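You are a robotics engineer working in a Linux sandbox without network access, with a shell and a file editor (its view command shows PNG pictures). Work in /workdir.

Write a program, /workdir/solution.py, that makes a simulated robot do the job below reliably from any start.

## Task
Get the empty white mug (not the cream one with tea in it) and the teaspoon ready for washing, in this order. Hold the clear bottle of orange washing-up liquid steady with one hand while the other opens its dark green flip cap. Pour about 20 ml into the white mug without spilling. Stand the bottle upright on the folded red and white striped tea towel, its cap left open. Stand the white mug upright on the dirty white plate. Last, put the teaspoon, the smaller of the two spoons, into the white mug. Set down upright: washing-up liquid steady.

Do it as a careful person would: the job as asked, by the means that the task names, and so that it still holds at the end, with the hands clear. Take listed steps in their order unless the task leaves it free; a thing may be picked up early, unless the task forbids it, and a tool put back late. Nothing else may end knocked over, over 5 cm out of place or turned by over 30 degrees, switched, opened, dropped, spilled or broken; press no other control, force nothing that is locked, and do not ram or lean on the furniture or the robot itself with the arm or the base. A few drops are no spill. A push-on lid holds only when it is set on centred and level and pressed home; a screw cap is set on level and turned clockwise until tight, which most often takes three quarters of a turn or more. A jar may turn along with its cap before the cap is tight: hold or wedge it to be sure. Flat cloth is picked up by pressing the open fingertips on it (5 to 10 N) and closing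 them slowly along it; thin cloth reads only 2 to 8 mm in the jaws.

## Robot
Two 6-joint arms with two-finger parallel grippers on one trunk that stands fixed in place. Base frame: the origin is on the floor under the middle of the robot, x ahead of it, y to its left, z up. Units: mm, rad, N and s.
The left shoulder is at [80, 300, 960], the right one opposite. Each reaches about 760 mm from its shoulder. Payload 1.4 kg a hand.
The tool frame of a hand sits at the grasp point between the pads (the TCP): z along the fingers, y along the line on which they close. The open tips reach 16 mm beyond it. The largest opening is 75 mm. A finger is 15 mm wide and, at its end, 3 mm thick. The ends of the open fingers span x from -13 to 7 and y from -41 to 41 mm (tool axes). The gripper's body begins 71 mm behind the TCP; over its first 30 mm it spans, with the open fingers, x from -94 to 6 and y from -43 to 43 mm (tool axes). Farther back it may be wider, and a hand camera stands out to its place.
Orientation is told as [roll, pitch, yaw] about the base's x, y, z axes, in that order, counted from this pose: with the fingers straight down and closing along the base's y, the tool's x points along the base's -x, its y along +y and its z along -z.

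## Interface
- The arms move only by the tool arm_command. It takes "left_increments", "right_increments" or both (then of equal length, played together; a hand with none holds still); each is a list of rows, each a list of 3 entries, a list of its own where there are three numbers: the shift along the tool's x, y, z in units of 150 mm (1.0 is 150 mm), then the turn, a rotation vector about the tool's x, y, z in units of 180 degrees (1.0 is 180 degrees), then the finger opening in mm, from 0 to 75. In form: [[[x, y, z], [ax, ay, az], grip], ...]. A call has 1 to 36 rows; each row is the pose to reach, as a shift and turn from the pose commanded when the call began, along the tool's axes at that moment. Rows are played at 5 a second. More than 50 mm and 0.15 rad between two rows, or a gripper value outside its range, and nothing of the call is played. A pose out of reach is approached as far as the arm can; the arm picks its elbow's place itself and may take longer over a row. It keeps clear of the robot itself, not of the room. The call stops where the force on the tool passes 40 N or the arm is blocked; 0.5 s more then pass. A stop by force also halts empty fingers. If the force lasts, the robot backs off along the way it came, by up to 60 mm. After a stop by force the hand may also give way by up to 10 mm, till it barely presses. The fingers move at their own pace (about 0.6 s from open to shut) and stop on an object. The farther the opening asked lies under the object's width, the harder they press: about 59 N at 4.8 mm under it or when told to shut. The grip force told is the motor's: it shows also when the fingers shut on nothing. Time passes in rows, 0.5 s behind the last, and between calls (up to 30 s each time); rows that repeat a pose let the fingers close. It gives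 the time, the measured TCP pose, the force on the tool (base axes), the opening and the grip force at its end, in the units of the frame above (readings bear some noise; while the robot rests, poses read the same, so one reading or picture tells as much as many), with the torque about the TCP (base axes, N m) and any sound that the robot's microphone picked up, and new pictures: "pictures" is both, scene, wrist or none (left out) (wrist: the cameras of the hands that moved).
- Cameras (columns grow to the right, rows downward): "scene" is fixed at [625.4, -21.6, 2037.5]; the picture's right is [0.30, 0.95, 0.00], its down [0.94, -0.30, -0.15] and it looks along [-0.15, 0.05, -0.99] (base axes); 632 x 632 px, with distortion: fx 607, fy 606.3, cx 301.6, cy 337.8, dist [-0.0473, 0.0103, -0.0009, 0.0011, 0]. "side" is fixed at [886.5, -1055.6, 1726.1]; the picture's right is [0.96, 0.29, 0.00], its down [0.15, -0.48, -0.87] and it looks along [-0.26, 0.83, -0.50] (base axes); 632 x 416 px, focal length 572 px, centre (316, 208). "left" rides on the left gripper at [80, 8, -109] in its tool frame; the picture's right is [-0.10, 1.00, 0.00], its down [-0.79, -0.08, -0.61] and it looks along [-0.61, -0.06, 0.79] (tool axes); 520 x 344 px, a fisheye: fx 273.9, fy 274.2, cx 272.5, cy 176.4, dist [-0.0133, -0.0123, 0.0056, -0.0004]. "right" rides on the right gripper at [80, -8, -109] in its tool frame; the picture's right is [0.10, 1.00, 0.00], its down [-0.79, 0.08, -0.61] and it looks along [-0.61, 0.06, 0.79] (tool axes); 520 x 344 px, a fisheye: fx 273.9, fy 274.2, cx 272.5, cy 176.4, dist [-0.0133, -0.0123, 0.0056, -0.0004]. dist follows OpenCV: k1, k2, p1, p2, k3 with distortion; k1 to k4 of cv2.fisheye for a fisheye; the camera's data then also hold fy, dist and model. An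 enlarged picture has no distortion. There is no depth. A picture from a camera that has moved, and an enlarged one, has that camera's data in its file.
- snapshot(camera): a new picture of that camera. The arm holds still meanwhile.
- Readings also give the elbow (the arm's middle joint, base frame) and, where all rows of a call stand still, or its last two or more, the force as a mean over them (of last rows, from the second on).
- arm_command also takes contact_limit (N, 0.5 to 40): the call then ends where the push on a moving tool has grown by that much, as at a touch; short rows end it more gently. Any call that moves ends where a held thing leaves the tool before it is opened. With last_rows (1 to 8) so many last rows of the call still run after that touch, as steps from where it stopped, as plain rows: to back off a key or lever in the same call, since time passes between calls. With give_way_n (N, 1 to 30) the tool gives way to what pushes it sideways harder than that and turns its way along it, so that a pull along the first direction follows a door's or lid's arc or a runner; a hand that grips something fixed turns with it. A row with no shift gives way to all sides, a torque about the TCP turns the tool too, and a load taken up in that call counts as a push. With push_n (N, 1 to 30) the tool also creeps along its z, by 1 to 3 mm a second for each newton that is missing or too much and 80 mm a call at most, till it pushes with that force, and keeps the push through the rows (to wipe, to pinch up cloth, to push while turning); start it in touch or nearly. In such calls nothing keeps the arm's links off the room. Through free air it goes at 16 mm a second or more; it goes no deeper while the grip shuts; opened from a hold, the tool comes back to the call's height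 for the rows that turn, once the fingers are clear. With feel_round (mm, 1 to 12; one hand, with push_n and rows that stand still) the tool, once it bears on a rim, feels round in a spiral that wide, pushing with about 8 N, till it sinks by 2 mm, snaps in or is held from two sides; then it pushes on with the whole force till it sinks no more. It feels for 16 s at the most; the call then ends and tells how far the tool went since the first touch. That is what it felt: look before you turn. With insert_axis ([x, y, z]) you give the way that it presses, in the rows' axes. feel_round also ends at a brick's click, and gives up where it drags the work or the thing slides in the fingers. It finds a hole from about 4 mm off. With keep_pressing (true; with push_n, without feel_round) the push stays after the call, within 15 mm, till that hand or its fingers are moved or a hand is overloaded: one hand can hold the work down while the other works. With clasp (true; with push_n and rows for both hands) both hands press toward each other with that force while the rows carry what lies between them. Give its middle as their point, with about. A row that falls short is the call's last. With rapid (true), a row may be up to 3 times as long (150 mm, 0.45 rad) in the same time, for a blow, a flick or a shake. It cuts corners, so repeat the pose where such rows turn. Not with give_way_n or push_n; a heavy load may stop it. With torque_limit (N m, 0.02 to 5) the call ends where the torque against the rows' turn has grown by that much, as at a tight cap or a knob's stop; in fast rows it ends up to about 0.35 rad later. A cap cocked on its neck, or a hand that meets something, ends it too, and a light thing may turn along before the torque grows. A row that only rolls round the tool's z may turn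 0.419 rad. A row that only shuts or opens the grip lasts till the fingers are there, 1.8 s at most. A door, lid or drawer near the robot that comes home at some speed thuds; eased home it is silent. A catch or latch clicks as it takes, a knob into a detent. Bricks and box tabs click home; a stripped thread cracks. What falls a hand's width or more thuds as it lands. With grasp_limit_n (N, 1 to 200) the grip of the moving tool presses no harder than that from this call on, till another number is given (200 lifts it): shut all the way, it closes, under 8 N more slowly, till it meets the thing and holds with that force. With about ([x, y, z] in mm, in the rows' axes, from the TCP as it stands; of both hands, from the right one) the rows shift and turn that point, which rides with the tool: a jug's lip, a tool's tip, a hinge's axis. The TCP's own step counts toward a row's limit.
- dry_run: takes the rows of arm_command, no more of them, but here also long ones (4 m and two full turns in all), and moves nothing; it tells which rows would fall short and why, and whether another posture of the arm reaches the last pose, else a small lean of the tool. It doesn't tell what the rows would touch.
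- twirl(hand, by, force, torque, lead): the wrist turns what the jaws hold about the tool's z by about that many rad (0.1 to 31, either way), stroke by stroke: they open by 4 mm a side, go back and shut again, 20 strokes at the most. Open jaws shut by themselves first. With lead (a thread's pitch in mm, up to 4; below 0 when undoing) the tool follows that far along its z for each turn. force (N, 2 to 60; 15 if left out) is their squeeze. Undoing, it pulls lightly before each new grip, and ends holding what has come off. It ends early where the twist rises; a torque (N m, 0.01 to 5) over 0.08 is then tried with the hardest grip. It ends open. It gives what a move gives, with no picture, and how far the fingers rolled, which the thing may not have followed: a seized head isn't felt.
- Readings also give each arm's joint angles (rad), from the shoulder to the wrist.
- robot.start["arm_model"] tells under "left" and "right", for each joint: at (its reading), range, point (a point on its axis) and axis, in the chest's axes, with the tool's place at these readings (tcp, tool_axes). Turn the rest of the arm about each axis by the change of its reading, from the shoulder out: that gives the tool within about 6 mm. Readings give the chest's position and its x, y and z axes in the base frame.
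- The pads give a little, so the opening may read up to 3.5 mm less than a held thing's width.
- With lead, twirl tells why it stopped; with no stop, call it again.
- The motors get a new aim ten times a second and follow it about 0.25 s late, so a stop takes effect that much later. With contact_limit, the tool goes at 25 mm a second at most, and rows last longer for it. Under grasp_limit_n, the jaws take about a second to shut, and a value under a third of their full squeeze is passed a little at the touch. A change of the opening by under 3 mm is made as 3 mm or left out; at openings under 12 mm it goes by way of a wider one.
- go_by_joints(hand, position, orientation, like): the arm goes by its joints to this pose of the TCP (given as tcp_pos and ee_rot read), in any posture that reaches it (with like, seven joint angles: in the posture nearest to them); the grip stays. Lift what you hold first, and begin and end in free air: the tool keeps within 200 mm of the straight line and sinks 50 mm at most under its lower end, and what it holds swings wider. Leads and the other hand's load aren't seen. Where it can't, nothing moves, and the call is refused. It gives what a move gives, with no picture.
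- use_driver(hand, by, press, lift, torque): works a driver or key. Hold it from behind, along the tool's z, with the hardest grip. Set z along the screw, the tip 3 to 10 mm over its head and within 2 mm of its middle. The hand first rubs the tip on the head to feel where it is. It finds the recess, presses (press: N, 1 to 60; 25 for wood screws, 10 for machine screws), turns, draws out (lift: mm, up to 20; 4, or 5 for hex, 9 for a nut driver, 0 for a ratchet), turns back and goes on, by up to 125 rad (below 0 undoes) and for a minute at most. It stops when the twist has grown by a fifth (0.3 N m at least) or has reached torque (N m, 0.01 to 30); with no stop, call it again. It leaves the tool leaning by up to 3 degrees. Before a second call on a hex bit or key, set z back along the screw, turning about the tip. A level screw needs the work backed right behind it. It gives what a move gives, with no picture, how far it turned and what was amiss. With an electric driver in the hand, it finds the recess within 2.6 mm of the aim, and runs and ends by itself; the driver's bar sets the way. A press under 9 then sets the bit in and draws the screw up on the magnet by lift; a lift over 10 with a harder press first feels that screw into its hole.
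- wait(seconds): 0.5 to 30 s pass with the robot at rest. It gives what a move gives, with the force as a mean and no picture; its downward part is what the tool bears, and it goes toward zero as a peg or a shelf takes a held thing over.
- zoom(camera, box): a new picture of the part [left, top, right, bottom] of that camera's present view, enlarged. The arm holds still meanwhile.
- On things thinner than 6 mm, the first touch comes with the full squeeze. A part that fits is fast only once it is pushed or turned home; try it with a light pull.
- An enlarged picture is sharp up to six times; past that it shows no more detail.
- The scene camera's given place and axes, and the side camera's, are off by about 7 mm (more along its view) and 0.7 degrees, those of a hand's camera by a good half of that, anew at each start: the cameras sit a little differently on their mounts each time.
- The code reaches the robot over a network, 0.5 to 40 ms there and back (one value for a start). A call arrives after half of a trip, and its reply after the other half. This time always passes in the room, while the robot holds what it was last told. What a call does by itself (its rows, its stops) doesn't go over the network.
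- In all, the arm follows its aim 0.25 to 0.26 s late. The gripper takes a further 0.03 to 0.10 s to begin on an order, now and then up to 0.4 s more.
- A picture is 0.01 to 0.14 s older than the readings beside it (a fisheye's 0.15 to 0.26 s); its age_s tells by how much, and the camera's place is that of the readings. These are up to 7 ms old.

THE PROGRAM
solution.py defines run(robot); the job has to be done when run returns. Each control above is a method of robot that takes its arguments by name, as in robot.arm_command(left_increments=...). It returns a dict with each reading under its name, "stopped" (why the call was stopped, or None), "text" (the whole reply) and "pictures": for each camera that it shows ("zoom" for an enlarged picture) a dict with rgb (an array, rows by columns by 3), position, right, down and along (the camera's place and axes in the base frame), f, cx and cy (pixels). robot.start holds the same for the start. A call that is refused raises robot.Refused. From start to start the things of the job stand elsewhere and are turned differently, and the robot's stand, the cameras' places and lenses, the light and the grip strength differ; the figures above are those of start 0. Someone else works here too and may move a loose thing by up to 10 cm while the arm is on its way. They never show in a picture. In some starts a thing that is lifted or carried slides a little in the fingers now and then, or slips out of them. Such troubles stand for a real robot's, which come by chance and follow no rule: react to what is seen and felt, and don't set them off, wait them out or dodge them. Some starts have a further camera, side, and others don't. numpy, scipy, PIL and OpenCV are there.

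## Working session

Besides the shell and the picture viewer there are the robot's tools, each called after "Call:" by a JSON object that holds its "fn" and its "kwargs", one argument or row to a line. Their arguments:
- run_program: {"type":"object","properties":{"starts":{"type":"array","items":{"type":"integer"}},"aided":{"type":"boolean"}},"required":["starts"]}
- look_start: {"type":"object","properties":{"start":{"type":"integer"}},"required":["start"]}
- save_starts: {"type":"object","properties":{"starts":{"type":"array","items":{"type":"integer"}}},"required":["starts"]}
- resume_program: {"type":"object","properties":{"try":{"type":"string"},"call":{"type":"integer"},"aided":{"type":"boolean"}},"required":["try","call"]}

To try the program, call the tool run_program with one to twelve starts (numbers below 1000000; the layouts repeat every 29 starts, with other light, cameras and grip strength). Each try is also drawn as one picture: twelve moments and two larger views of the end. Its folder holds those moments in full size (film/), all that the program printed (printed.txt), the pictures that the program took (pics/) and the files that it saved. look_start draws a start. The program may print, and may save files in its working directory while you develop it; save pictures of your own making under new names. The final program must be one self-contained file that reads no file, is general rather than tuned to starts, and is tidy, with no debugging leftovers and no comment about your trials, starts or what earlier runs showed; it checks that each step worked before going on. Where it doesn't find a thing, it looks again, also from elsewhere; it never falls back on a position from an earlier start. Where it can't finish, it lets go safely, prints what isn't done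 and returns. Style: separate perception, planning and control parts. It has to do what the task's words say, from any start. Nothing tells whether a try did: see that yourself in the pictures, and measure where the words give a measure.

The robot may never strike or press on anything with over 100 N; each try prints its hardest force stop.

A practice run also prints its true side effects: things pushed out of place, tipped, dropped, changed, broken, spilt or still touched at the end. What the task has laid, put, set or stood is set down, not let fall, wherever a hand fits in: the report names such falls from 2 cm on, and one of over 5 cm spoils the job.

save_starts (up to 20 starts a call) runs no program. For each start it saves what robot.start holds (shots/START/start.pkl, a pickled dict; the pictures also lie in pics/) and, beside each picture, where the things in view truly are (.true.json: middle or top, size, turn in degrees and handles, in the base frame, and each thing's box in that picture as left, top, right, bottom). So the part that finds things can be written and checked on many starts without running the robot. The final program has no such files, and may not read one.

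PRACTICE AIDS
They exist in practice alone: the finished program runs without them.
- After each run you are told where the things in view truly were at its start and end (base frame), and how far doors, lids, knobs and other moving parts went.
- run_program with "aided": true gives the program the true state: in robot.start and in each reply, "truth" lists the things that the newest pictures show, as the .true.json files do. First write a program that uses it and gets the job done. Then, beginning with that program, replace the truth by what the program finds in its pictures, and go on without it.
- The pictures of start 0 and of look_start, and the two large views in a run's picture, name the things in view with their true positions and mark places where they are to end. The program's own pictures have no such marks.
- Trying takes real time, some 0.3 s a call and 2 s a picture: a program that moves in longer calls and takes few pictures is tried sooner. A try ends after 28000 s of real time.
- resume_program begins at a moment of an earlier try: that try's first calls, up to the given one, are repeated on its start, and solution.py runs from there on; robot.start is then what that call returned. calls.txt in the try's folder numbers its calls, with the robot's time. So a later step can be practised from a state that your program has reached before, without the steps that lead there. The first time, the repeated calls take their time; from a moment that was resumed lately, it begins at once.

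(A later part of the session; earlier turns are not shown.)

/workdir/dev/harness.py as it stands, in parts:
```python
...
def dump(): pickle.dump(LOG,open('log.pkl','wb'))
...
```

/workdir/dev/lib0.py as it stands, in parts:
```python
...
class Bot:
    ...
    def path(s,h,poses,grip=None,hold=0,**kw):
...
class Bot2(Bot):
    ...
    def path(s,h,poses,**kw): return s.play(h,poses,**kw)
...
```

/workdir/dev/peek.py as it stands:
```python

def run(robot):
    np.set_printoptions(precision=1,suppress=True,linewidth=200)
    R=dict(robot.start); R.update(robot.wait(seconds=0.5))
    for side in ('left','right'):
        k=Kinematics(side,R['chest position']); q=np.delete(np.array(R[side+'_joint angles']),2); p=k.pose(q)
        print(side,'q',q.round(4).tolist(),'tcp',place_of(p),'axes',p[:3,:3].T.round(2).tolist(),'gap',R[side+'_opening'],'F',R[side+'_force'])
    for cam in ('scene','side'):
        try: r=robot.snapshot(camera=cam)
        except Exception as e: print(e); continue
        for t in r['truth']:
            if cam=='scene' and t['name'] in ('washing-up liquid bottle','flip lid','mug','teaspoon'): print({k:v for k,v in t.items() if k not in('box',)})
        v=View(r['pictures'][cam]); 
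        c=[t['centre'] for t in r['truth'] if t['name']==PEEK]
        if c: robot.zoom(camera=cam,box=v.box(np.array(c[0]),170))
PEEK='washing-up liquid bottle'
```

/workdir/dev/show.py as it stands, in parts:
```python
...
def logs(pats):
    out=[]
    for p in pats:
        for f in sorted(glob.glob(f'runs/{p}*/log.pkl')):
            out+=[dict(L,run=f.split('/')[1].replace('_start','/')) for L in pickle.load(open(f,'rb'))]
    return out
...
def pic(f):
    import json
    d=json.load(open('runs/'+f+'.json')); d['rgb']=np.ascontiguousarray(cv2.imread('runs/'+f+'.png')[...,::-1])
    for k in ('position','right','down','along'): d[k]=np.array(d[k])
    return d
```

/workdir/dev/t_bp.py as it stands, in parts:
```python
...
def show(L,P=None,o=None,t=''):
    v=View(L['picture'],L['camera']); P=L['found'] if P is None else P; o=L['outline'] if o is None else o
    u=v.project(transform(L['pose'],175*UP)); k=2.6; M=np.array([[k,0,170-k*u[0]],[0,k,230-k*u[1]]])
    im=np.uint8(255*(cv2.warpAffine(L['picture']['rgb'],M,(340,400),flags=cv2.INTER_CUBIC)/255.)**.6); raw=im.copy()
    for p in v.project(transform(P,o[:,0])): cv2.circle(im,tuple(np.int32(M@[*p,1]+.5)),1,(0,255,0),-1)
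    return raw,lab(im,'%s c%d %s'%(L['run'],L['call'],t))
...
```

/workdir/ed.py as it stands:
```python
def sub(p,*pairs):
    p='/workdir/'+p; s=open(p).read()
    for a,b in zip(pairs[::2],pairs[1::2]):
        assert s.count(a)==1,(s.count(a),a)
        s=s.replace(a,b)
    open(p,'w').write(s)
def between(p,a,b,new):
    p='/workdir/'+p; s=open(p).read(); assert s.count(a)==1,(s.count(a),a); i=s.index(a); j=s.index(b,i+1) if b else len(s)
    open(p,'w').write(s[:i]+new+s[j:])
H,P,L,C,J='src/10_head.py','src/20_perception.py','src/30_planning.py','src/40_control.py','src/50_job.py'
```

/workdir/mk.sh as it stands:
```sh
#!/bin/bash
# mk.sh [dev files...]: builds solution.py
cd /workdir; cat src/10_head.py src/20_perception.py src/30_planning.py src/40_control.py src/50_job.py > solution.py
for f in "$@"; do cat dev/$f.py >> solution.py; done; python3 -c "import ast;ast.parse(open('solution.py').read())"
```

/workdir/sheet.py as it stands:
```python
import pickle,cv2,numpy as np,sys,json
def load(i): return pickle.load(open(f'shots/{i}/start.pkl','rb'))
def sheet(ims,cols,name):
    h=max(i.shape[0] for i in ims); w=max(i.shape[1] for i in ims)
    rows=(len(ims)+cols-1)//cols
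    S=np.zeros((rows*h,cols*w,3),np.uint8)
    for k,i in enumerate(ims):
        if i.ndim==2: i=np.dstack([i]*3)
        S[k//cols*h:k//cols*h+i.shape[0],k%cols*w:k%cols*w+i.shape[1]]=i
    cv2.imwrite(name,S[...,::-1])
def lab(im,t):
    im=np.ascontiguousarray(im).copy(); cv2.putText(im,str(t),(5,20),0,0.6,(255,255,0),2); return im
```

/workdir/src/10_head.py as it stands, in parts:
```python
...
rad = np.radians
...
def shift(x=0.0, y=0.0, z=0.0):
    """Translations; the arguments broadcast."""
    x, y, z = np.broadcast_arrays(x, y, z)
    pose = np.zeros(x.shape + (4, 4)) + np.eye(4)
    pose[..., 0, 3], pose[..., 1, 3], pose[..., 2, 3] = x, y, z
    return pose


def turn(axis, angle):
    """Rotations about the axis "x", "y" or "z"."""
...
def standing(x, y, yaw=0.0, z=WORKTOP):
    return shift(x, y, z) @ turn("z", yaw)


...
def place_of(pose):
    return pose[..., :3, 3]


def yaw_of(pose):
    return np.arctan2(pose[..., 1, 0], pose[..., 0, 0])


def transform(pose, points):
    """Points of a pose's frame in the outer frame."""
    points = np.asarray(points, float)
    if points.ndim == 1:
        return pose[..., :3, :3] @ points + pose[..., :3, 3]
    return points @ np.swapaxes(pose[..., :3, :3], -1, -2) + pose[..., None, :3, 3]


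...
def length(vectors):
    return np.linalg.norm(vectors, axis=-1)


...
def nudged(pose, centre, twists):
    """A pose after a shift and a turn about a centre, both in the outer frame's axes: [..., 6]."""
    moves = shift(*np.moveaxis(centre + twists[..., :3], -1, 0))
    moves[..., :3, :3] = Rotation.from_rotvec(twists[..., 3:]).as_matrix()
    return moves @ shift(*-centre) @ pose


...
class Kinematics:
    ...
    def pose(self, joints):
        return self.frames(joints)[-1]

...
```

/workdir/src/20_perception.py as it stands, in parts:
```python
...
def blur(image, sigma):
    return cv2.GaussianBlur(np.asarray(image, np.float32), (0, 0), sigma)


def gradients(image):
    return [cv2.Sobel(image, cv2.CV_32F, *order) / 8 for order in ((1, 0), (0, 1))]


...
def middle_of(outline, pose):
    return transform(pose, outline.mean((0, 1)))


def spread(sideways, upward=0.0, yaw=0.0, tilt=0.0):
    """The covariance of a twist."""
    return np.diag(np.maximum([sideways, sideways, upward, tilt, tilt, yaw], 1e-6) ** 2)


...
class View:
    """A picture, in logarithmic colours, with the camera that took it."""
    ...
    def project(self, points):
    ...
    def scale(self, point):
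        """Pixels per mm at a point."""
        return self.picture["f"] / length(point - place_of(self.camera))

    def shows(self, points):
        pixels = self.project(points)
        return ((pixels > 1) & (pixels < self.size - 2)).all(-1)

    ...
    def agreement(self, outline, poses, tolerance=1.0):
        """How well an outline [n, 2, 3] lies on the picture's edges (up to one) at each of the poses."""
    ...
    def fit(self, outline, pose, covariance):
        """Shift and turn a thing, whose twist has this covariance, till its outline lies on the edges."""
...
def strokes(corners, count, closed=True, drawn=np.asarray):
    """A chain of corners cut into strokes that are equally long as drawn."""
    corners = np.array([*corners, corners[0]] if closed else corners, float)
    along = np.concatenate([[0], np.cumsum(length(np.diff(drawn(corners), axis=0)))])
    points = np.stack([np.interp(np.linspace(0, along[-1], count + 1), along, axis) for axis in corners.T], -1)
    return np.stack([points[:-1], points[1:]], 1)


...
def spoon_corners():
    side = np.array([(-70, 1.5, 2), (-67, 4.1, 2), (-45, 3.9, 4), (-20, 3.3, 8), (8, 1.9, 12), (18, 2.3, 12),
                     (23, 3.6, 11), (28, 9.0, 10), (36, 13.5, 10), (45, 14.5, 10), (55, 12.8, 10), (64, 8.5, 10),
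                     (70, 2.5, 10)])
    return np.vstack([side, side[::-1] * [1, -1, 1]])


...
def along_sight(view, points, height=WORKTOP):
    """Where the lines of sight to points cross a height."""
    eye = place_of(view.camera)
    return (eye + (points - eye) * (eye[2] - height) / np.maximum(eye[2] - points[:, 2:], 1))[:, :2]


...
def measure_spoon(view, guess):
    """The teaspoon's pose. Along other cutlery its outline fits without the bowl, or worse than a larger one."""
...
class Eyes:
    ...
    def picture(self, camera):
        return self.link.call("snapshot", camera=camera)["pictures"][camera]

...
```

View /workdir/view/b.png

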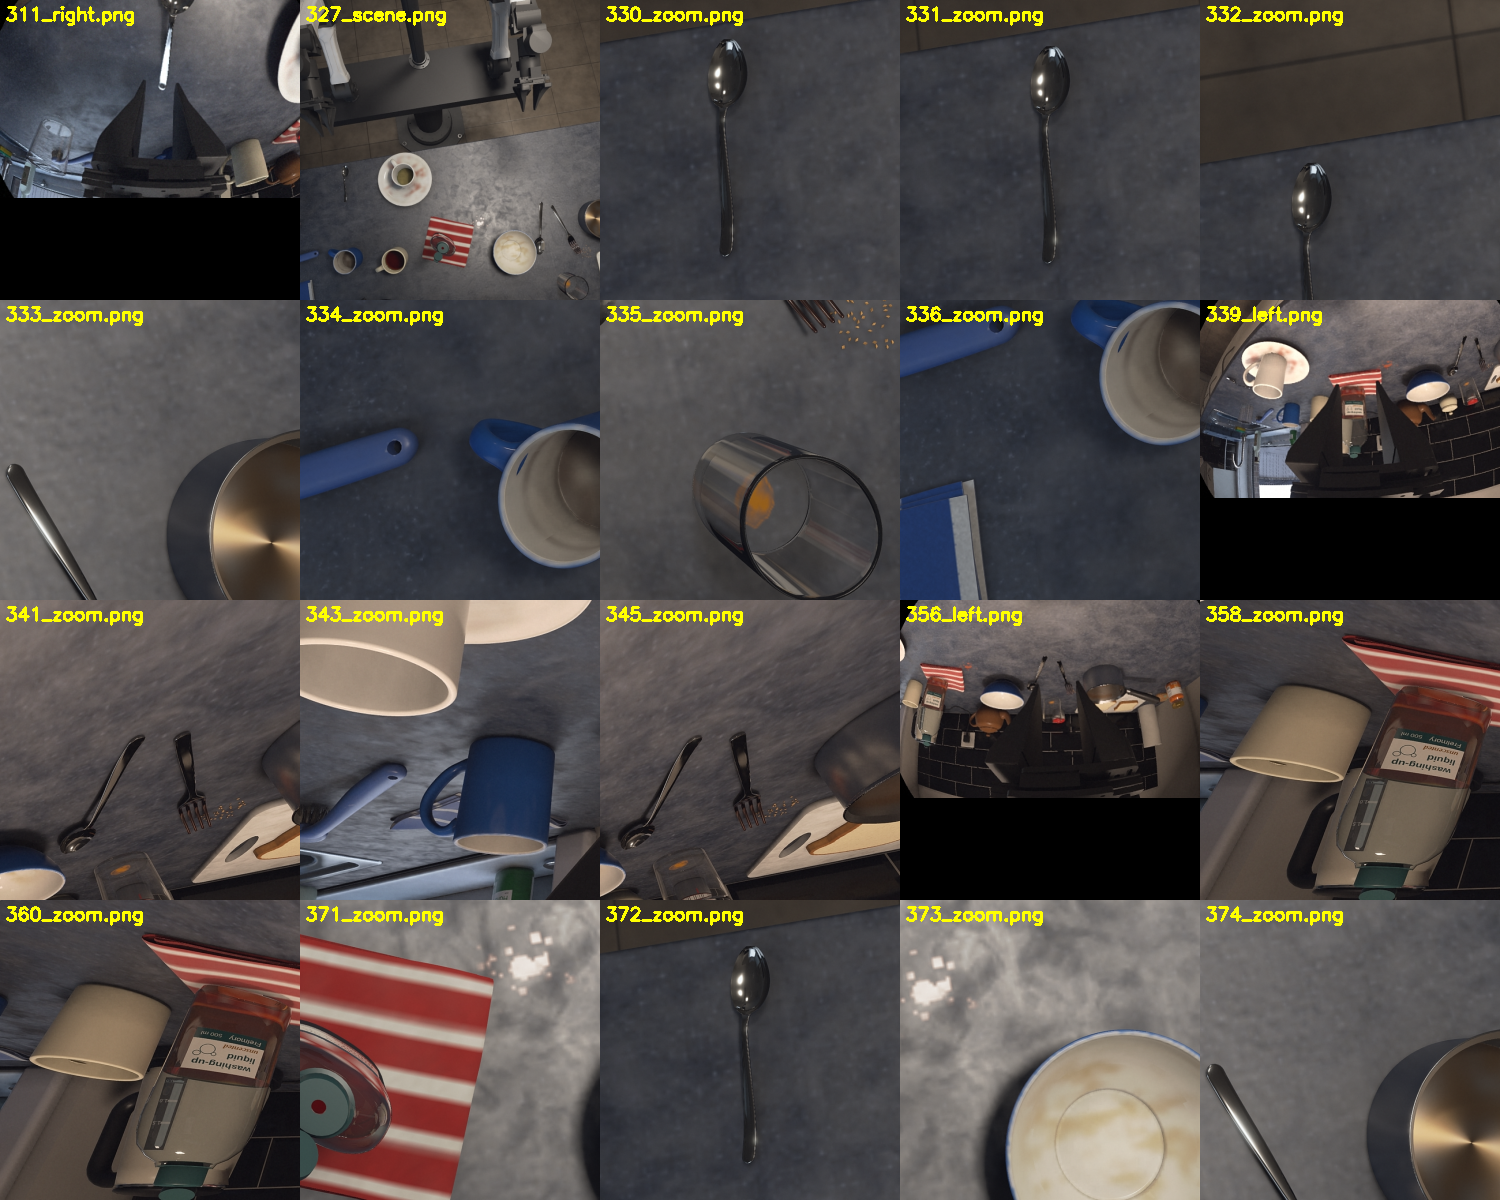

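View /workdir/view/a.png

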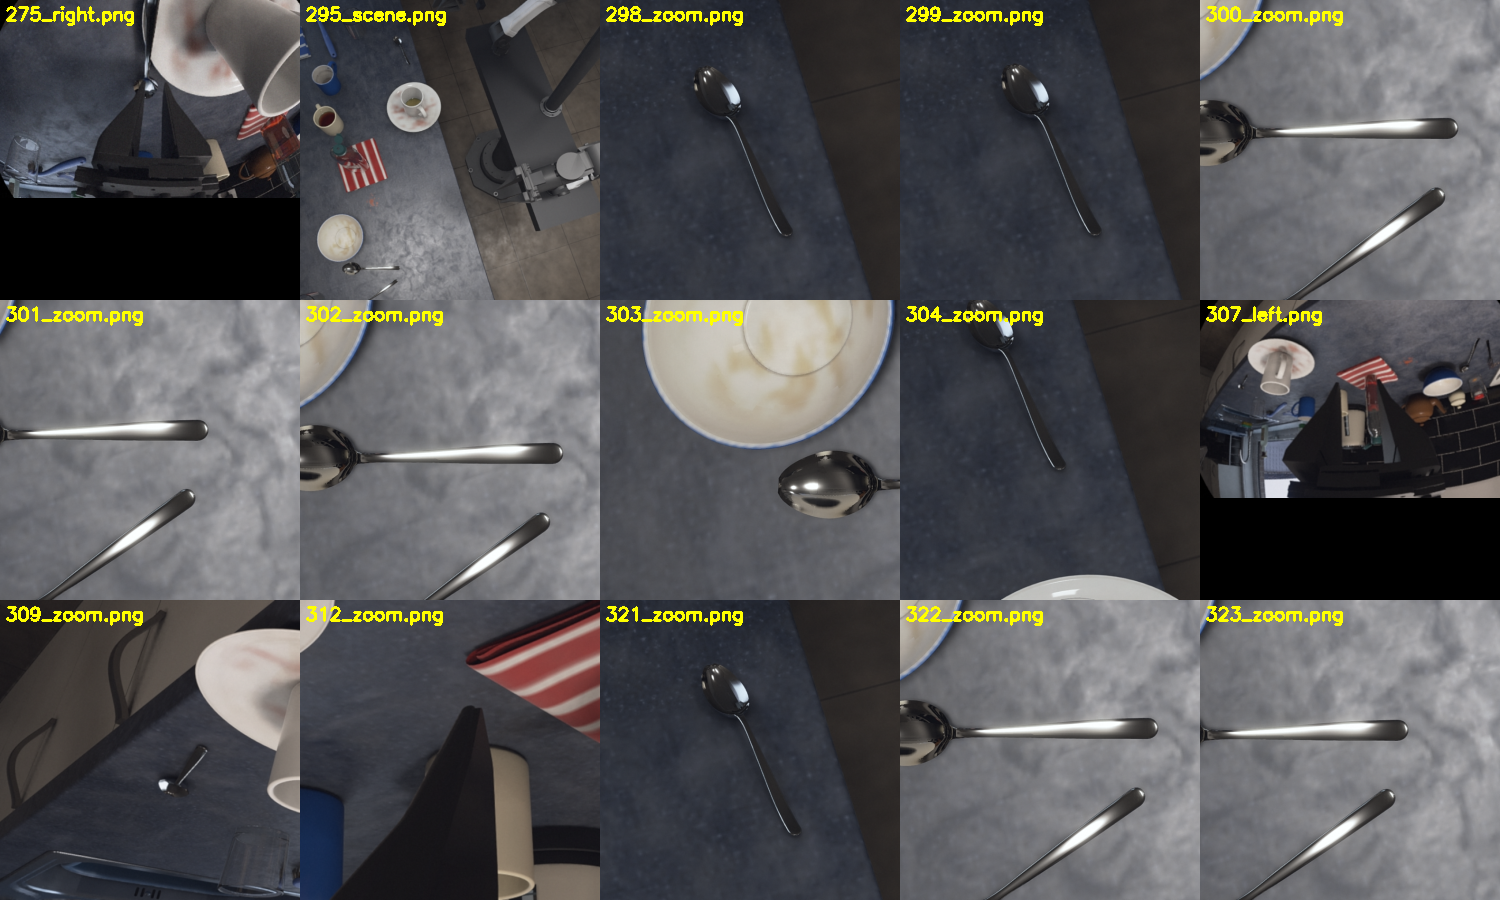

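```bash
cd /workdir && export PYTHONPATH=$PYTHONPATH:.:dev && cat dev/t_sp5.py | head -40; ls shots | tr '\n' ' '; cat > dev/t_s6.py <<'E'
exec(open('dev/show.py').read().split("if __name__")[0]); exec(open('dev/show.py').read().split("'view/a.png')")[1])
np.set_printoptions(precision=2,suppress=True,linewidth=200)
ims=[]
for run,n,g in (('056_start26','331',standing(428,-350,rad(171))),('056_start28','299',None)):
    v=View(pic('%s/pics/%s_zoom'%(run,n))); c=along_sight(v,(place_of(v.camera)+v.camera[:3,2]*1000)[None],907)[0]
    o=strokes(spoon_corners(),130)
    print(v.picture['cx'],v.picture['cy'],v.picture['f'],c)
    best=max((v.fit(o,standing(*c,y),spread(8,yaw=.15)) for y in rad(np.arange(0,360,20))),key=lambda s:s.score)
    s=measure_spoon(v,best.pose); bowl=v.agreement(o[o[:,0,0]>23],s.pose); large=max(v.fit(o*189/140,s.pose@shift(x),spread(4,yaw=.03)).score for x in (-24,24))
    print(place_of(s.pose),np.degrees(yaw_of(s.pose)),'fit',best.score,'bowl',bowl,'larger',large,'final',s.score)
    g=np.sqrt(sum((x**2).sum(-1) for x in gradients(blur(v.colour,1.)))); print('grad',np.percentile(g,[25,50,90,99]).round(4).tolist())
    im=np.uint8(255*(v.picture['rgb']/255.)**.5); raw=im.copy()
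    for p in v.project(transform(s.pose,o[:,0])): cv2.circle(im,tuple(np.int32(p+.5)),1,(0,255,0),-1)
    ims+=[cv2.resize(x,(500,500)) for x in (raw,im,np.dstack([np.uint8(length(v.edges)*255)]*3))]
sheet(ims,3,'view/a.png')
E
python dev/t_s6.py
```

```text
exec(open('dev/show.py').read().split("if __name__")[0]); exec(open('dev/show.py').read().split("'view/a.png')")[1])
import re
S=[]
for f in sorted(glob.glob('runs/048*/printed.txt')):
    m=re.search(r'note spoon \((-?\d+),(-?\d+),\d+,(-?\d+)\)',open(f).read()); x,y,a=map(int,m.groups())
    S.append((f.split('/')[1],View(pic(f.split('/')[1]+'/pics/010_zoom')),standing(x,y,rad(a))))
base=spoon_corners()
F=[v.fit(strokes(base,130),g,spread(2,yaw=.02)).pose for _,v,g in S]
side=base[:13].copy()
def mk(s): return strokes(np.vstack([s,s[::-1]*[1,-1,1]]),130)
def sc(s): return np.mean([v.agreement(mk(s),p) for (_,v,_),p in zip(S,F)])
print(sc(side))
for it in range(3):
    for i in range(13):
        for ax in ((1,) if 1<i<11 else (0,1)):
            c=[]
            for d in (-.6,-.3,0,.3,.6): s=side.copy(); s[i,ax]+=d; c.append((sc(s)-.002*abs(d),d))
            side[i,ax]+=max(c)[1]
    F=[v.fit(mk(side),p,spread(.5,yaw=.005)).pose for (_,v,_),p in zip(S,F)]
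    print(sc(side))
print(np.round(side,1).tolist())
o=mk(side)
for (n,v,g),p in zip(S,F): print(n,'%.2f -> %.2f bowl %.2f'%(measure_spoon(v,g).score,v.agreement(o,p),v.agreement(o[o[:,0,0]>23],p)))
v=View(pic('048_start4/pics/006_scene')); P={'plate':find_plate(v).pose,'towel':find_towel(v).pose}; P['bottle']=spot_bottle(v,P)[0]; P['mug']=spot_mug(v,P)[0]
for g,k in zip(spot_spoon(v,P),(10,12,13,14,15,16)):
    z=View(pic('048_start4/pics/%03d_zoom'%k)); print(place_of(g),'%.2f'%measure_spoon(z,g).score,'%.2f'%z.fit(strokes(base,130),g,spread(5,yaw=.06)).score)
0 1 10 11 12 13 14 15 16 17 18 19 2 3 4 5 6 7 8 9 1518.5 33.3 3756.5 [396.49  32.08]
[396.49  32.08 900.  ] 0.0 fit 0.0 bowl 0.0 larger 0.0 final 0.0
grad [0.0069, 0.0106, 0.0256, 0.1595]
833.9 1689.0 3925.7 [417.11  97.92]
[417.11  97.92 900.  ] 0.0 fit 0.0 bowl 0.0 larger 0.0 final 0.0
grad [0.0083, 0.0127, 0.0323, 0.1387]
```

View /workdir/view/a.png

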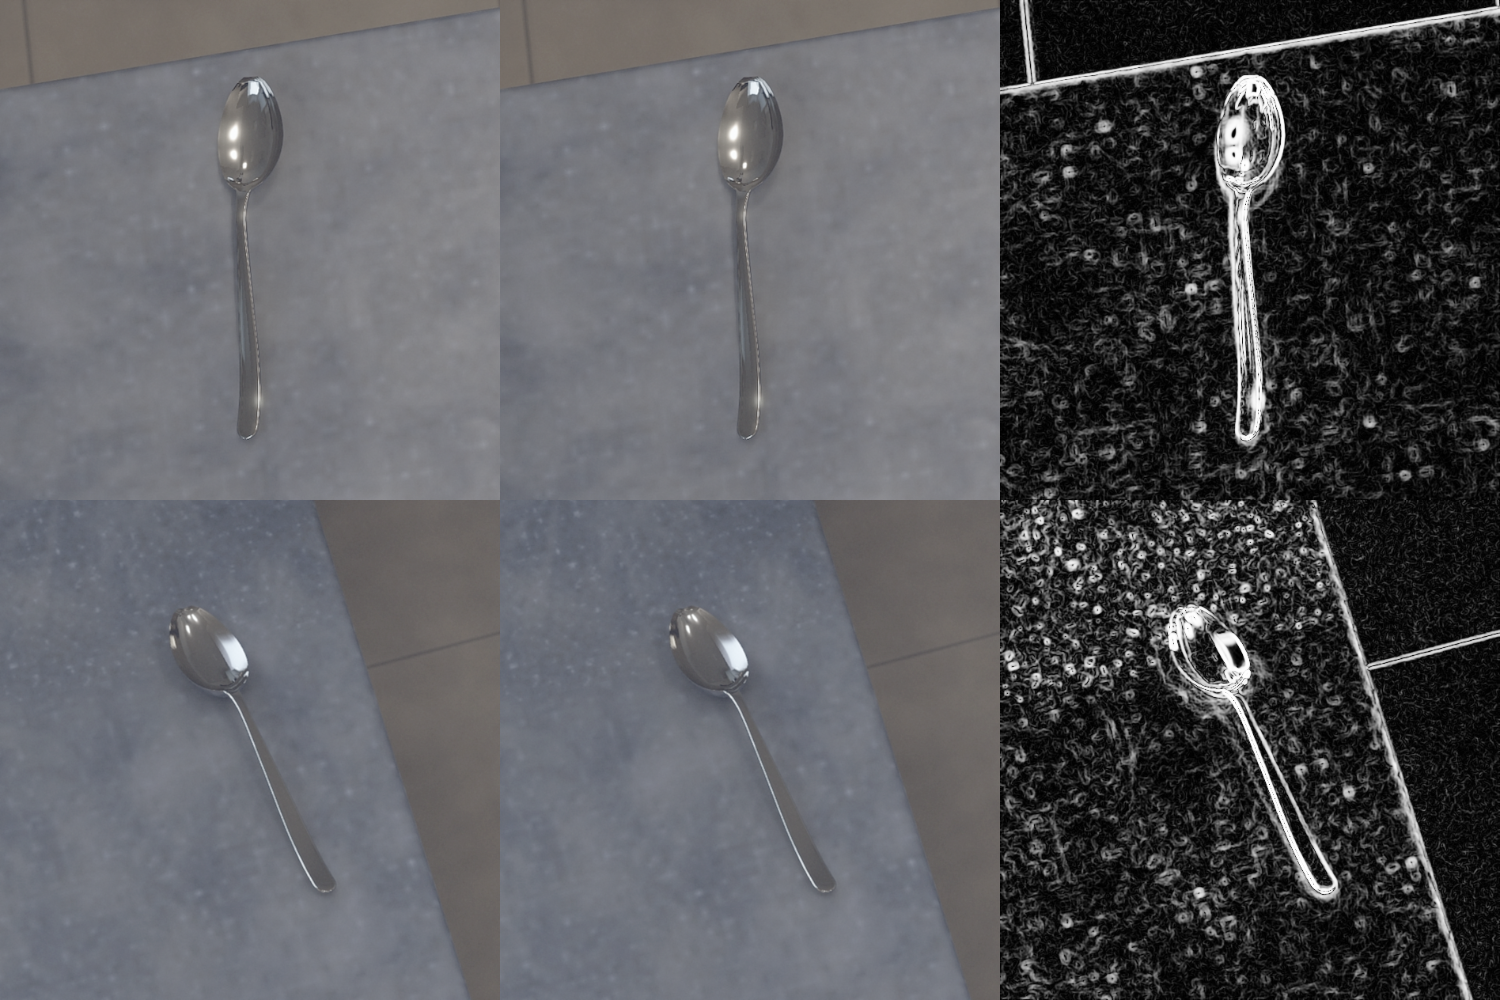

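```bash
cd /workdir && export PYTHONPATH=$PYTHONPATH:.:dev && python - <<'E'
s=open('dev/t_s6.py').read()
s=s.replace("c=along_sight(v,(place_of(v.camera)+v.camera[:3,2]*1000)[None],907)[0]","c=centre_of(v)")
s=s.replace("ims=[]","""def centre_of(v,z=907):
    p=v.picture; d=np.array([(v.size[0]/2-p['cx'])/p['f'],(v.size[1]/2-p['cy'])/p['f'],1]); d=v.camera[:3,:3]@d; e=place_of(v.camera); return (e+d*(z-e[2])/d[2])[:2]
ims=[]""",1)
open('dev/t_s6.py','w').write(s)
E
python dev/t_s6.py
```

```text
1518.5 33.3 3756.5 [ 418.48 -347.16]
[ 418.3 -350.3  900. ] 174.14234051473892 fit 0.5270947200014365 bowl 0.2579052161243873 larger 0.314890100164401 final 0.33527678096170355
grad [0.0069, 0.0106, 0.0256, 0.1595]
833.9 1689.0 3925.7 [ 449.74 -377.2 ]
[ 446.1  -377.77  900.  ] -81.79356244949226 fit 0.5584122300735526 bowl 0.22844678596489387 larger 0.2985809538112052 final 0.296980821754362
grad [0.0083, 0.0127, 0.0323, 0.1387]
```

View /workdir/view/a.png

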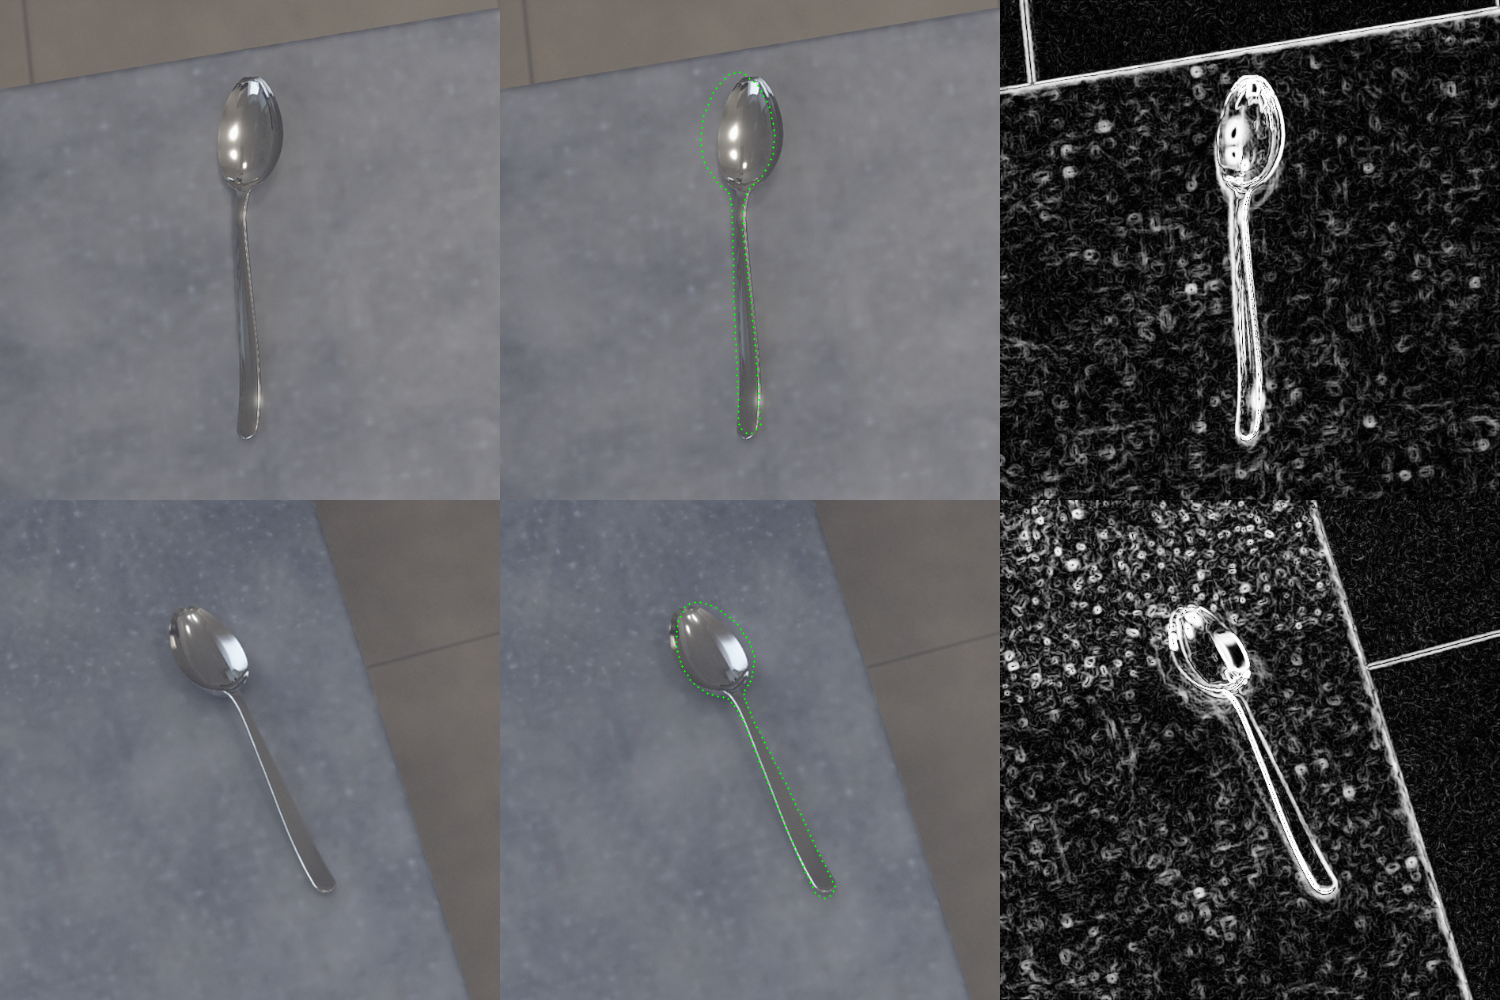

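```bash
cd /workdir && export PYTHONPATH=$PYTHONPATH:.:dev && cat > dev/t_s7.py <<'E'
exec(open('dev/t_s6.py').read().split("ims=[]")[0])
ims=[]
for run,n,g in (('056_start26','331',standing(418.3,-350.3,rad(174))),('056_start28','299',standing(446,-377.8,rad(-82)))):
    v=View(pic('%s/pics/%s_zoom'%(run,n))); o=strokes(spoon_corners(),130); R=[]
    for roll in range(-180,180,15):
        p=g@shift(z=7)@turn('x',rad(roll))@shift(z=-7)
        s=v.fit(o,p,spread(3,0,yaw=.04,tilt=.05)); R.append((s.score,roll,s))
    print([(r,round(s,2)) for s,r,_ in R]); s=max(R,key=lambda x:x[0])[2]; print(np.degrees(s.twist[3:]),transform(s.pose,spoon_corners()[:13])[:,2]-900)
    im=np.uint8(255*(v.picture['rgb']/255.)**.5)
    for p in v.project(transform(s.pose,o[:,0])): cv2.circle(im,tuple(np.int32(p+.5)),1,(0,255,0),-1)
    ims+=[im]
sheet(ims,2,'view/a.png')
E
python dev/t_s7.py; grep -n snapshot runs/056_start26/calls.txt | sed -n '14,26p' | tr '\n' ';'; echo;  grep -n snapshot runs/056_start28/calls.txt | tail -18 | tr '\n' ';'
```

```text
[(-180, 0.45), (-165, 0.47), (-150, 0.55), (-135, 0.6), (-120, 0.61), (-105, 0.53), (-90, 0.5), (-75, 0.64), (-60, 0.49), (-45, 0.54), (-30, 0.63), (-15, 0.63), (0, 0.55), (15, 0.5), (30, 0.45), (45, 0.45), (60, 0.43), (75, 0.47), (90, 0.46), (105, 0.47), (120, 0.46), (135, 0.47), (150, 0.45), (165, 0.46)]
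[-3.64 -3.8  -4.9 ] [ 9.36  6.67  5.84  5.77  6.24  5.11  3.2  -2.6  -7.47 -9.09 -8.23 -4.82  0.42]
[(-180, 0.57), (-165, 0.57), (-150, 0.52), (-135, 0.45), (-120, 0.5), (-105, 0.56), (-90, 0.5), (-75, 0.46), (-60, 0.45), (-45, 0.54), (-30, 0.55), (-15, 0.56), (0, 0.6), (15, 0.67), (30, 0.63), (45, 0.49), (60, 0.57), (75, 0.61), (90, 0.61), (105, 0.58), (120, 0.55), (135, 0.59), (150, 0.6), (165, 0.56)]
[0.4  0.14 2.68] [ 3.08  3.73  5.45  8.98 12.28 12.31 11.64 12.03 13.13 13.32 12.81 11.64 10.05]
170:170 215.2 s snapshot;186:186 231.3 s snapshot;197:197 244.4 s snapshot;206:206 256.1 s snapshot;209:209 258.9 s snapshot;215:215 266.5 s snapshot;222:222 280.0 s snapshot;226:226 286.4 s snapshot;232:232 293.8 s snapshot;236:236 297.6 s snapshot;252:252 320.4 s snapshot;264:264 335.6 s snapshot;268:268 342.1 s snapshot;
188:188 244.3 s snapshot;196:196 255.2 s snapshot;199:199 257.7 s snapshot;216:216 280.5 s snapshot;228:228 295.3 s snapshot;232:232 301.9 s snapshot;238:238 310.6 s snapshot;241:241 313.7 s snapshot;260:260 340.9 s snapshot;272:272 353.4 s snapshot;291:291 371.8 s snapshot;303:303 384.1 s snapshot;318:318 402.9 s snapshot;322:322 409.5 s snapshot;328:328 417.5 s snapshot;332:332 421.7 s snapshot;344:344 441.2 s snapshot;349:349 449.4 s snapshot;
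```

View /workdir/view/a.png

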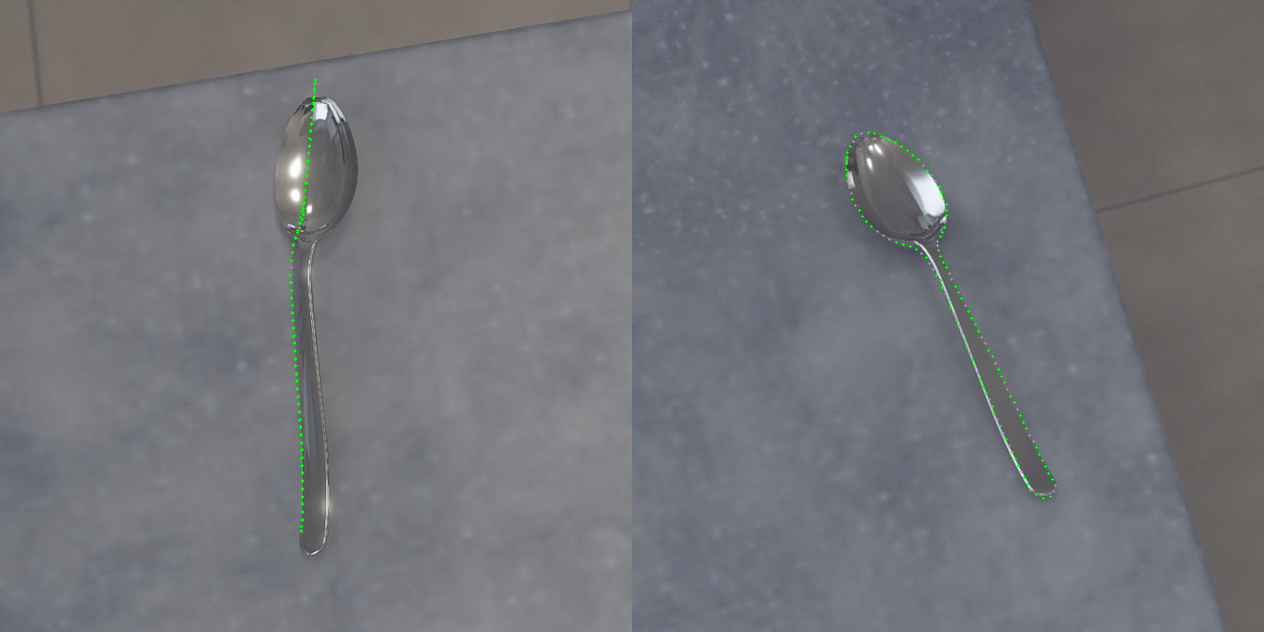

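```bash
cd /workdir && grep -E "snapshot" runs/056_start26/calls.txt | sed -n '26,34p' | tr '\n' ';'; sed -i "s/^PEEK=.*/PEEK='teaspoon'/; s/,170))/,90))/" dev/peek.py && ./mk.sh peek
```

```text
268 342.1 s snapshot;274 349.3 s snapshot;277 352.0 s snapshot;292 373.6 s snapshot;304 386.1 s snapshot;320 402.6 s snapshot;344 427.6 s snapshot;348 434.1 s snapshot;351 436.4 s snapshot;
```

Call:
{"fn": "resume_program", "kwargs": {
  "try": "056_start26",
  "call": 292,
  "aided": true
}}

```text
start 26: the program ran to its end; ended at 375 s after 5 calls; force stops 0; side effects: none; picture: runs/059_start26/film.png
truly, at the start (base frame, mm): washing-up liquid bottle middle [536.0, 84.0, 1007.0], turned 113.0 degrees; flip lid middle [537.0, 84.0, 1118.0], turned to -0.0 degrees (shut 0.0, open 150.0); mug middle [408.0, 258.0, 947.0], turned -147.0 degrees; folded tea towel middle [697.0, -6.0, 908.0], turned 158.0 degrees; side plate middle [448.0, -124.0, 910.0], turned -68.0 degrees; teaspoon middle [497.0, -314.0, 907.0], turned 150.0 degrees; cutlery drawer middle [559.0, 150.0, 754.0], slid to 0.0 (shut 0.0, open 400.0); tumbler middle [550.0, -570.0, 946.0], turned -90.0 degrees; food cupboard door middle [374.0, -351.0, 503.0], turned to 0.0 degrees (shut 0.0, open 100.0); mug middle [690.0, -370.0, 947.0], turned -125.0 degrees; mug middle [730.0, -210.0, 947.0], turned -70.0 degrees; spoon middle [705.0, 335.0, 909.0], turned -16.0 degrees; utensil drawer middle [558.0, 150.0, 600.0], slid to 0.0 (shut 0.0, open 400.0)
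truly, at the end (base frame, mm): washing-up liquid bottle middle [693.0, -22.0, 1023.0], turned -129.0 degrees; flip lid middle [714.0, -39.0, 1135.0], turned to 150.0 degrees (shut 0.0, open 150.0); mug middle [426.0, -128.0, 954.0], turned -150.0 degrees; folded tea towel middle [698.0, -5.0, 908.0], turned 158.0 degrees; side plate middle [448.0, -124.0, 910.0], turned -68.0 degrees; teaspoon middle [428.0, -350.0, 907.0], turned 171.0 degrees
truly, parts that move: flip lid turns from 0 (shut) to 150 (open) degrees: -0 at the start, -0 to 150 on the way, 150 at the end; cutlery drawer slides from 0 (shut) to 400 (open) mm: 0 at the start, 0 to 0 on the way, 0 at the end; food cupboard door turns from 0 (shut) to 100 (open) degrees: 0 at the start, 0 to 0 on the way, 0 at the end; utensil drawer slides from 0 (shut) to 400 (open) mm: 0 at the start, 0 to 0 on the way, 0 at the end; kettle lid turns from 0 (shut) to 82 (open) degrees: -0 at the start, -0 to -0 on the way, -0 at the end; kettle switch turns from 0 (shut) to 14 (open) degrees: 0 at the start, 0 to 0 on the way, 0 at the end
left q [0.0, -0.703, 1.904, 0.75, 1.58, 0.002] tcp [ 322.9  301.5 1176. ] axes [[-0.37, -0.0, -0.93], [-0.01, 1.0, 0.0], [0.93, 0.01, -0.37]] gap 31.8 F [-0.4, -0.3, 0.1]
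right q [0.009, -0.705, 1.901, 0.749, 1.578, 0.0] tcp [ 322.6 -298.7 1177.9] axes [[-0.37, -0.0, -0.93], [-0.0, 1.0, -0.0], [0.93, 0.0, -0.37]] gap 27.0 F [0.2, -0.3, 0.0]
{'name': 'washing-up liquid bottle', 'centre': [693.0, -22.0, 1023.0], 'size': [82.0, 46.0, 214.0], 'yaw': -129.0, 'tilt': 0, 'foot_top_z': [917.0, 1130.0]}
{'name': 'flip lid', 'centre': [714.0, -39.0, 1135.0], 'handles': [[725.0, -48.0, 1140.0]], 'moves': 'turns', 'axis': [0.63, 0.78, 0.0], 'pivot': [703.0, -30.0, 1131.0], 'now': 150.0, 'shut_open': [0.0, 150.0]}
{'name': 'mug', 'centre': [426.0, -128.0, 954.0], 'size': [116.0, 78.0, 95.0], 'yaw': -150.0, 'tilt': 0, 'foot_top_z': [906.0, 1001.0], 'handles': [[380.0, -155.0, 962.0]]}
{'name': 'teaspoon', 'centre': [428.0, -350.0, 907.0], 'size': [140.0, 29.0, 14.0], 'yaw': 171.0, 'tilt': 13, 'foot_top_z': [897.0, 918.0], 'handles': [[447.0, -353.0, 907.0]]}
```

```bash
cd /workdir && export PYTHONPATH=$PYTHONPATH:.:dev && cat > dev/t_s8.py <<'E'
# collect close-ups with the teaspoon, and optimise its profile
exec(open('dev/t_s6.py').read().split("ims=[]")[0])
import re,os
base=spoon_corners(); o=strokes(base,130); S=[]
if not os.path.exists('/tmp/spoonpos.pkl'):
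    for d in sorted(glob.glob('runs/04[89]_*')+glob.glob('runs/05[0156]_*')):
        run=d.split('/')[1]; z=sorted(glob.glob(d+'/pics/*_zoom.json'))[3]; name='%s/pics/%s'%(run,os.path.basename(z)[:-5]); v=View(pic(name)); c=centre_of(v)
        y=max(rad(np.arange(0,360,2)),key=lambda y:v.agreement(o,standing(*c,y),6.)); s=max((v.fit(o,standing(*c,yy),spread(4,yaw=.06)) for yy in (y,y+np.pi)),key=lambda s:s.score)
        print(run,'%.2f'%s.score,end='; ')
        if s.score>.42: S.append((name,s.pose))
    pickle.dump(S,open('/tmp/spoonpos.pkl','wb'))
S=pickle.load(open('/tmp/spoonpos.pkl','rb')); V=[View(pic(n)) for n,_ in S]; F=[p for _,p in S]; n0=len(V)
seen=set()
for L in logs(['048','050','051','055']):
    if L['name']=='spoon' and L['score']>.45 and (L['run'],L['side'],L['picture']['rgb'].shape) and sum(r==L['run'] for r,_ in seen)<2:
        seen.add((L['run'],L['call'])); V.append(View(L['picture'],L['camera'])); F.append(L['found'])
print(n0,len(V))
side=base[:13].copy()
def mk(s): return strokes(np.vstack([s,s[::-1]*[1,-1,1]]),130)
def scs(s):
    o=mk(s); return np.array([v.agreement(o[v.shows(transform(p,o[:,0]))],p) for v,p in zip(V,F)])
def refit(v,p,o,k):
    o=o[v.shows(transform(p,o[:,0]))]; random=np.random.default_rng(0); c=middle_of(o,p); sd=np.array([.6,.6,.6*k,.01*k,.01*k,.006])
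    for sh in (1,.6,.35):
        P=nudged(p,c,np.vstack([np.zeros(6),random.normal(0,1,(150,6))*sd*sh])); p=P[np.argmax(v.agreement(o,P))]
    return p
print(scs(side)[:n0].mean(),scs(side)[n0:].mean())
for it in range(6):
    for i in range(13):
        for ax in ((1,2) if 1<i<11 else (0,1,2)):
            c=[]
            for d in np.array((-.6,-.3,0,.3,.6))*(3 if ax==2 else 1): s=side.copy(); s[i,ax]+=d; c.append((scs(s).mean()-.0004*abs(d),d))
            side[i,ax]+=max(c)[1]
    F=[refit(v,p,mk(side),i>=n0) for i,(v,p) in enumerate(zip(V,F))]
    x=scs(side); print(x[:n0].mean(),x[n0:].mean(),np.round(side,1).tolist(),flush=True)
E
python dev/t_s8.py
```

```text
048_start0 0.68; 048_start1 0.69; 048_start10 0.62; 048_start11 0.66; 048_start12 0.66; 048_start13 0.77; 048_start16 0.79; 048_start18 0.64; 048_start3 0.70; 048_start4 0.59; 048_start5 0.63; 048_start6 0.70; 049_start32 0.70; 049_start35 0.69; 049_start40 0.71; 049_start41 0.64; 049_start43 0.64; 049_start45 0.77; 049_start46 0.74; 049_start47 0.66; 050_start31 0.63; 050_start36 0.70; 050_start37 0.67; 050_start38 0.68; 050_start44 0.68; 050_start48 0.58; 050_start58 0.70; 050_start59 0.68; 050_start62 0.61; 050_start72 0.67; 050_start75 0.72; 050_start9 0.66; 051_start100 0.62; 051_start101 0.65; 051_start104 0.71; 051_start60 0.65; 051_start61 0.72; 051_start64 0.72; 051_start65 0.62; 051_start66 0.62; 051_start67 0.63; 051_start73 0.67; 051_start76 0.62; 051_start77 0.59; 055_start130 0.64; 055_start133 0.63; 055_start88 0.58; 055_start93 0.59; 055_start94 0.66; 055_start96 0.66; 055_start98 0.69; 055_start99 0.57; 056_start103 0.67; 056_start105 0.63; 056_start106 0.64; 056_start20 0.66; 056_start21 0.62; 056_start22 0.66; 056_start23 0.75; 056_start24 0.71; 056_start25 0.54; 056_start26 0.67; 056_start27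 0.73; 056_start28 0.66; 64 152
0.6629499185959583 0.6343423924956227
0.6786835226001324 0.643142448255744 [[-70.0, 1.5, 2.0], [-67.0, 4.1, 2.0], [-45.0, 3.9, 4.0], [-20.0, 3.0, 8.0], [8.0, 1.9, 12.9], [18.0, 2.3, 12.9], [23.0, 3.3, 11.9], [28.0, 9.0, 10.0], [36.0, 13.5, 9.1], [45.0, 14.5, 10.0], [55.0, 13.1, 10.0], [64.0, 8.5, 10.0], [69.4, 3.1, 10.0]]
0.6813008193388334 0.6457389925855798 [[-70.0, 1.5, 2.0], [-67.0, 4.1, 2.0], [-45.0, 3.9, 4.0], [-20.0, 3.0, 8.0], [8.0, 1.9, 12.9], [18.0, 2.3, 12.9], [23.0, 3.3, 11.9], [28.0, 9.0, 10.0], [36.0, 13.5, 9.1], [45.0, 14.5, 10.0], [55.0, 13.1, 10.0], [64.3, 8.5, 10.0], [69.1, 3.4, 10.0]]
0.6814070726318255 0.6470751259049713 [[-70.0, 1.5, 2.0], [-67.0, 4.1, 2.0], [-45.0, 3.9, 4.0], [-20.0, 3.0, 8.0], [8.0, 1.9, 12.9], [18.0, 2.3, 12.9], [23.0, 3.3, 11.9], [28.0, 9.0, 10.0], [36.0, 13.5, 9.1], [45.0, 14.5, 10.0], [55.0, 13.1, 10.0], [64.3, 8.5, 10.0], [69.1, 3.4, 10.0]]
0.6814292953941163 0.6479041536597218 [[-70.0, 1.5, 2.0], [-67.0, 4.1, 2.0], [-45.0, 3.9, 4.0], [-20.0, 3.0, 8.0], [8.0, 1.9, 12.9], [18.0, 2.3, 12.9], [23.0, 3.3, 11.9], [28.0, 9.0, 10.0], [36.0, 13.5, 9.1], [45.0, 14.5, 10.0], [55.0, 13.1, 10.0], [64.3, 8.5, 10.0], [69.1, 3.4, 10.0]]
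0.6814350294709905 0.6485122940725004 [[-70.0, 1.5, 2.0], [-67.0, 4.1, 2.0], [-45.0, 3.9, 4.0], [-20.0, 3.0, 8.0], [8.0, 1.9, 12.9], [18.0, 2.3, 12.9], [23.0, 3.3, 11.9], [28.0, 9.0, 10.0], [36.0, 13.5, 9.1], [45.0, 14.5, 10.0], [55.0, 13.1, 10.0], [64.3, 8.5, 10.0], [69.1, 3.4, 10.0]]
0.6834879175110076 0.648825628215998 [[-70.0, 1.5, 2.0], [-67.0, 4.1, 2.0], [-45.0, 3.9, 4.0], [-20.0, 3.0, 8.0], [8.0, 1.9, 12.9], [18.0, 2.3, 12.9], [23.0, 3.3, 11.9], [28.0, 9.0, 10.0], [36.0, 13.5, 9.1], [45.0, 14.5, 9.1], [55.0, 13.1, 10.0], [64.3, 8.5, 10.0], [69.1, 3.4, 10.0]]
```

```bash
cd /workdir && export PYTHONPATH=$PYTHONPATH:.:dev && python - <<'E'
from ed import *
between(P,'def spoon_corners','# --- The search of the whole worktop','''def spoon_corners():
    side = np.array([(-70, 1.5, 2), (-67, 4.1, 2), (-45, 3.9, 4), (-20, 3.0, 8), (8, 1.9, 13), (18, 2.3, 13),
                     (23, 3.3, 12), (28, 9.0, 10), (36, 13.5, 9), (45, 14.5, 9), (55, 13.1, 10), (64, 8.5, 10),
                     (69, 3.4, 10)])
    return np.vstack([side, side[::-1] * [1, -1, 1]])


''')
E
cat > dev/t_s9.py <<'E'
# every close-up: best guess, then scores by roll
exec(open('dev/t_s6.py').read().split("ims=[]")[0])
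import os
part=int(sys.argv[1]); o=strokes(spoon_corners(),130); out=[]
names=[z[5:-5] for d in sorted(glob.glob('runs/04[89]_*')+glob.glob('runs/05[0156]_*')) for z in sorted(glob.glob(d+'/pics/*_zoom.json'))]
seen=set(); todo=[]
for n in names:
    import json; d=json.load(open('runs/'+n+'.json')); key=(n.split('/')[0],round(d['cx']/25),round(d['cy']/25),round(d['position'][0]/20),round(d['position'][1]/20))
    if key not in seen: seen.add(key); todo.append(n)
print(len(names),len(todo))
for n in todo[part::2]:
    v=View(pic(n)); c=centre_of(v)
    if v.picture['position'][2]<1500 and (length(c-v.picture['position'][:2])>1200 or 200*v.scale(np.r_[c,907])>700 or not v.shows(np.r_[c,907])): continue
    k=v.scale(np.r_[c,907])
    G=standing(*np.meshgrid(c[0]+np.arange(-12,13,6),c[1]+np.arange(-12,13,6))).reshape(-1,1,4,4)@turn('z',rad(np.arange(0,360,4)))
    a=v.agreement(o[::2],G.reshape(-1,4,4),2*k); g=G.reshape(-1,4,4)[np.argmax(a)]
    s=max((v.fit(o,g@turn('z',y),spread(5,yaw=.06)) for y in (0,np.pi)),key=lambda s:s.score)
    out.append((n,s.pose,s.score))
pickle.dump(out,open('/tmp/sp_all%d.pkl'%part,'wb'))
E
(python dev/t_s9.py 0 & python dev/t_s9.py 1; wait)
```

```text
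2032 1000
2032 1000
```

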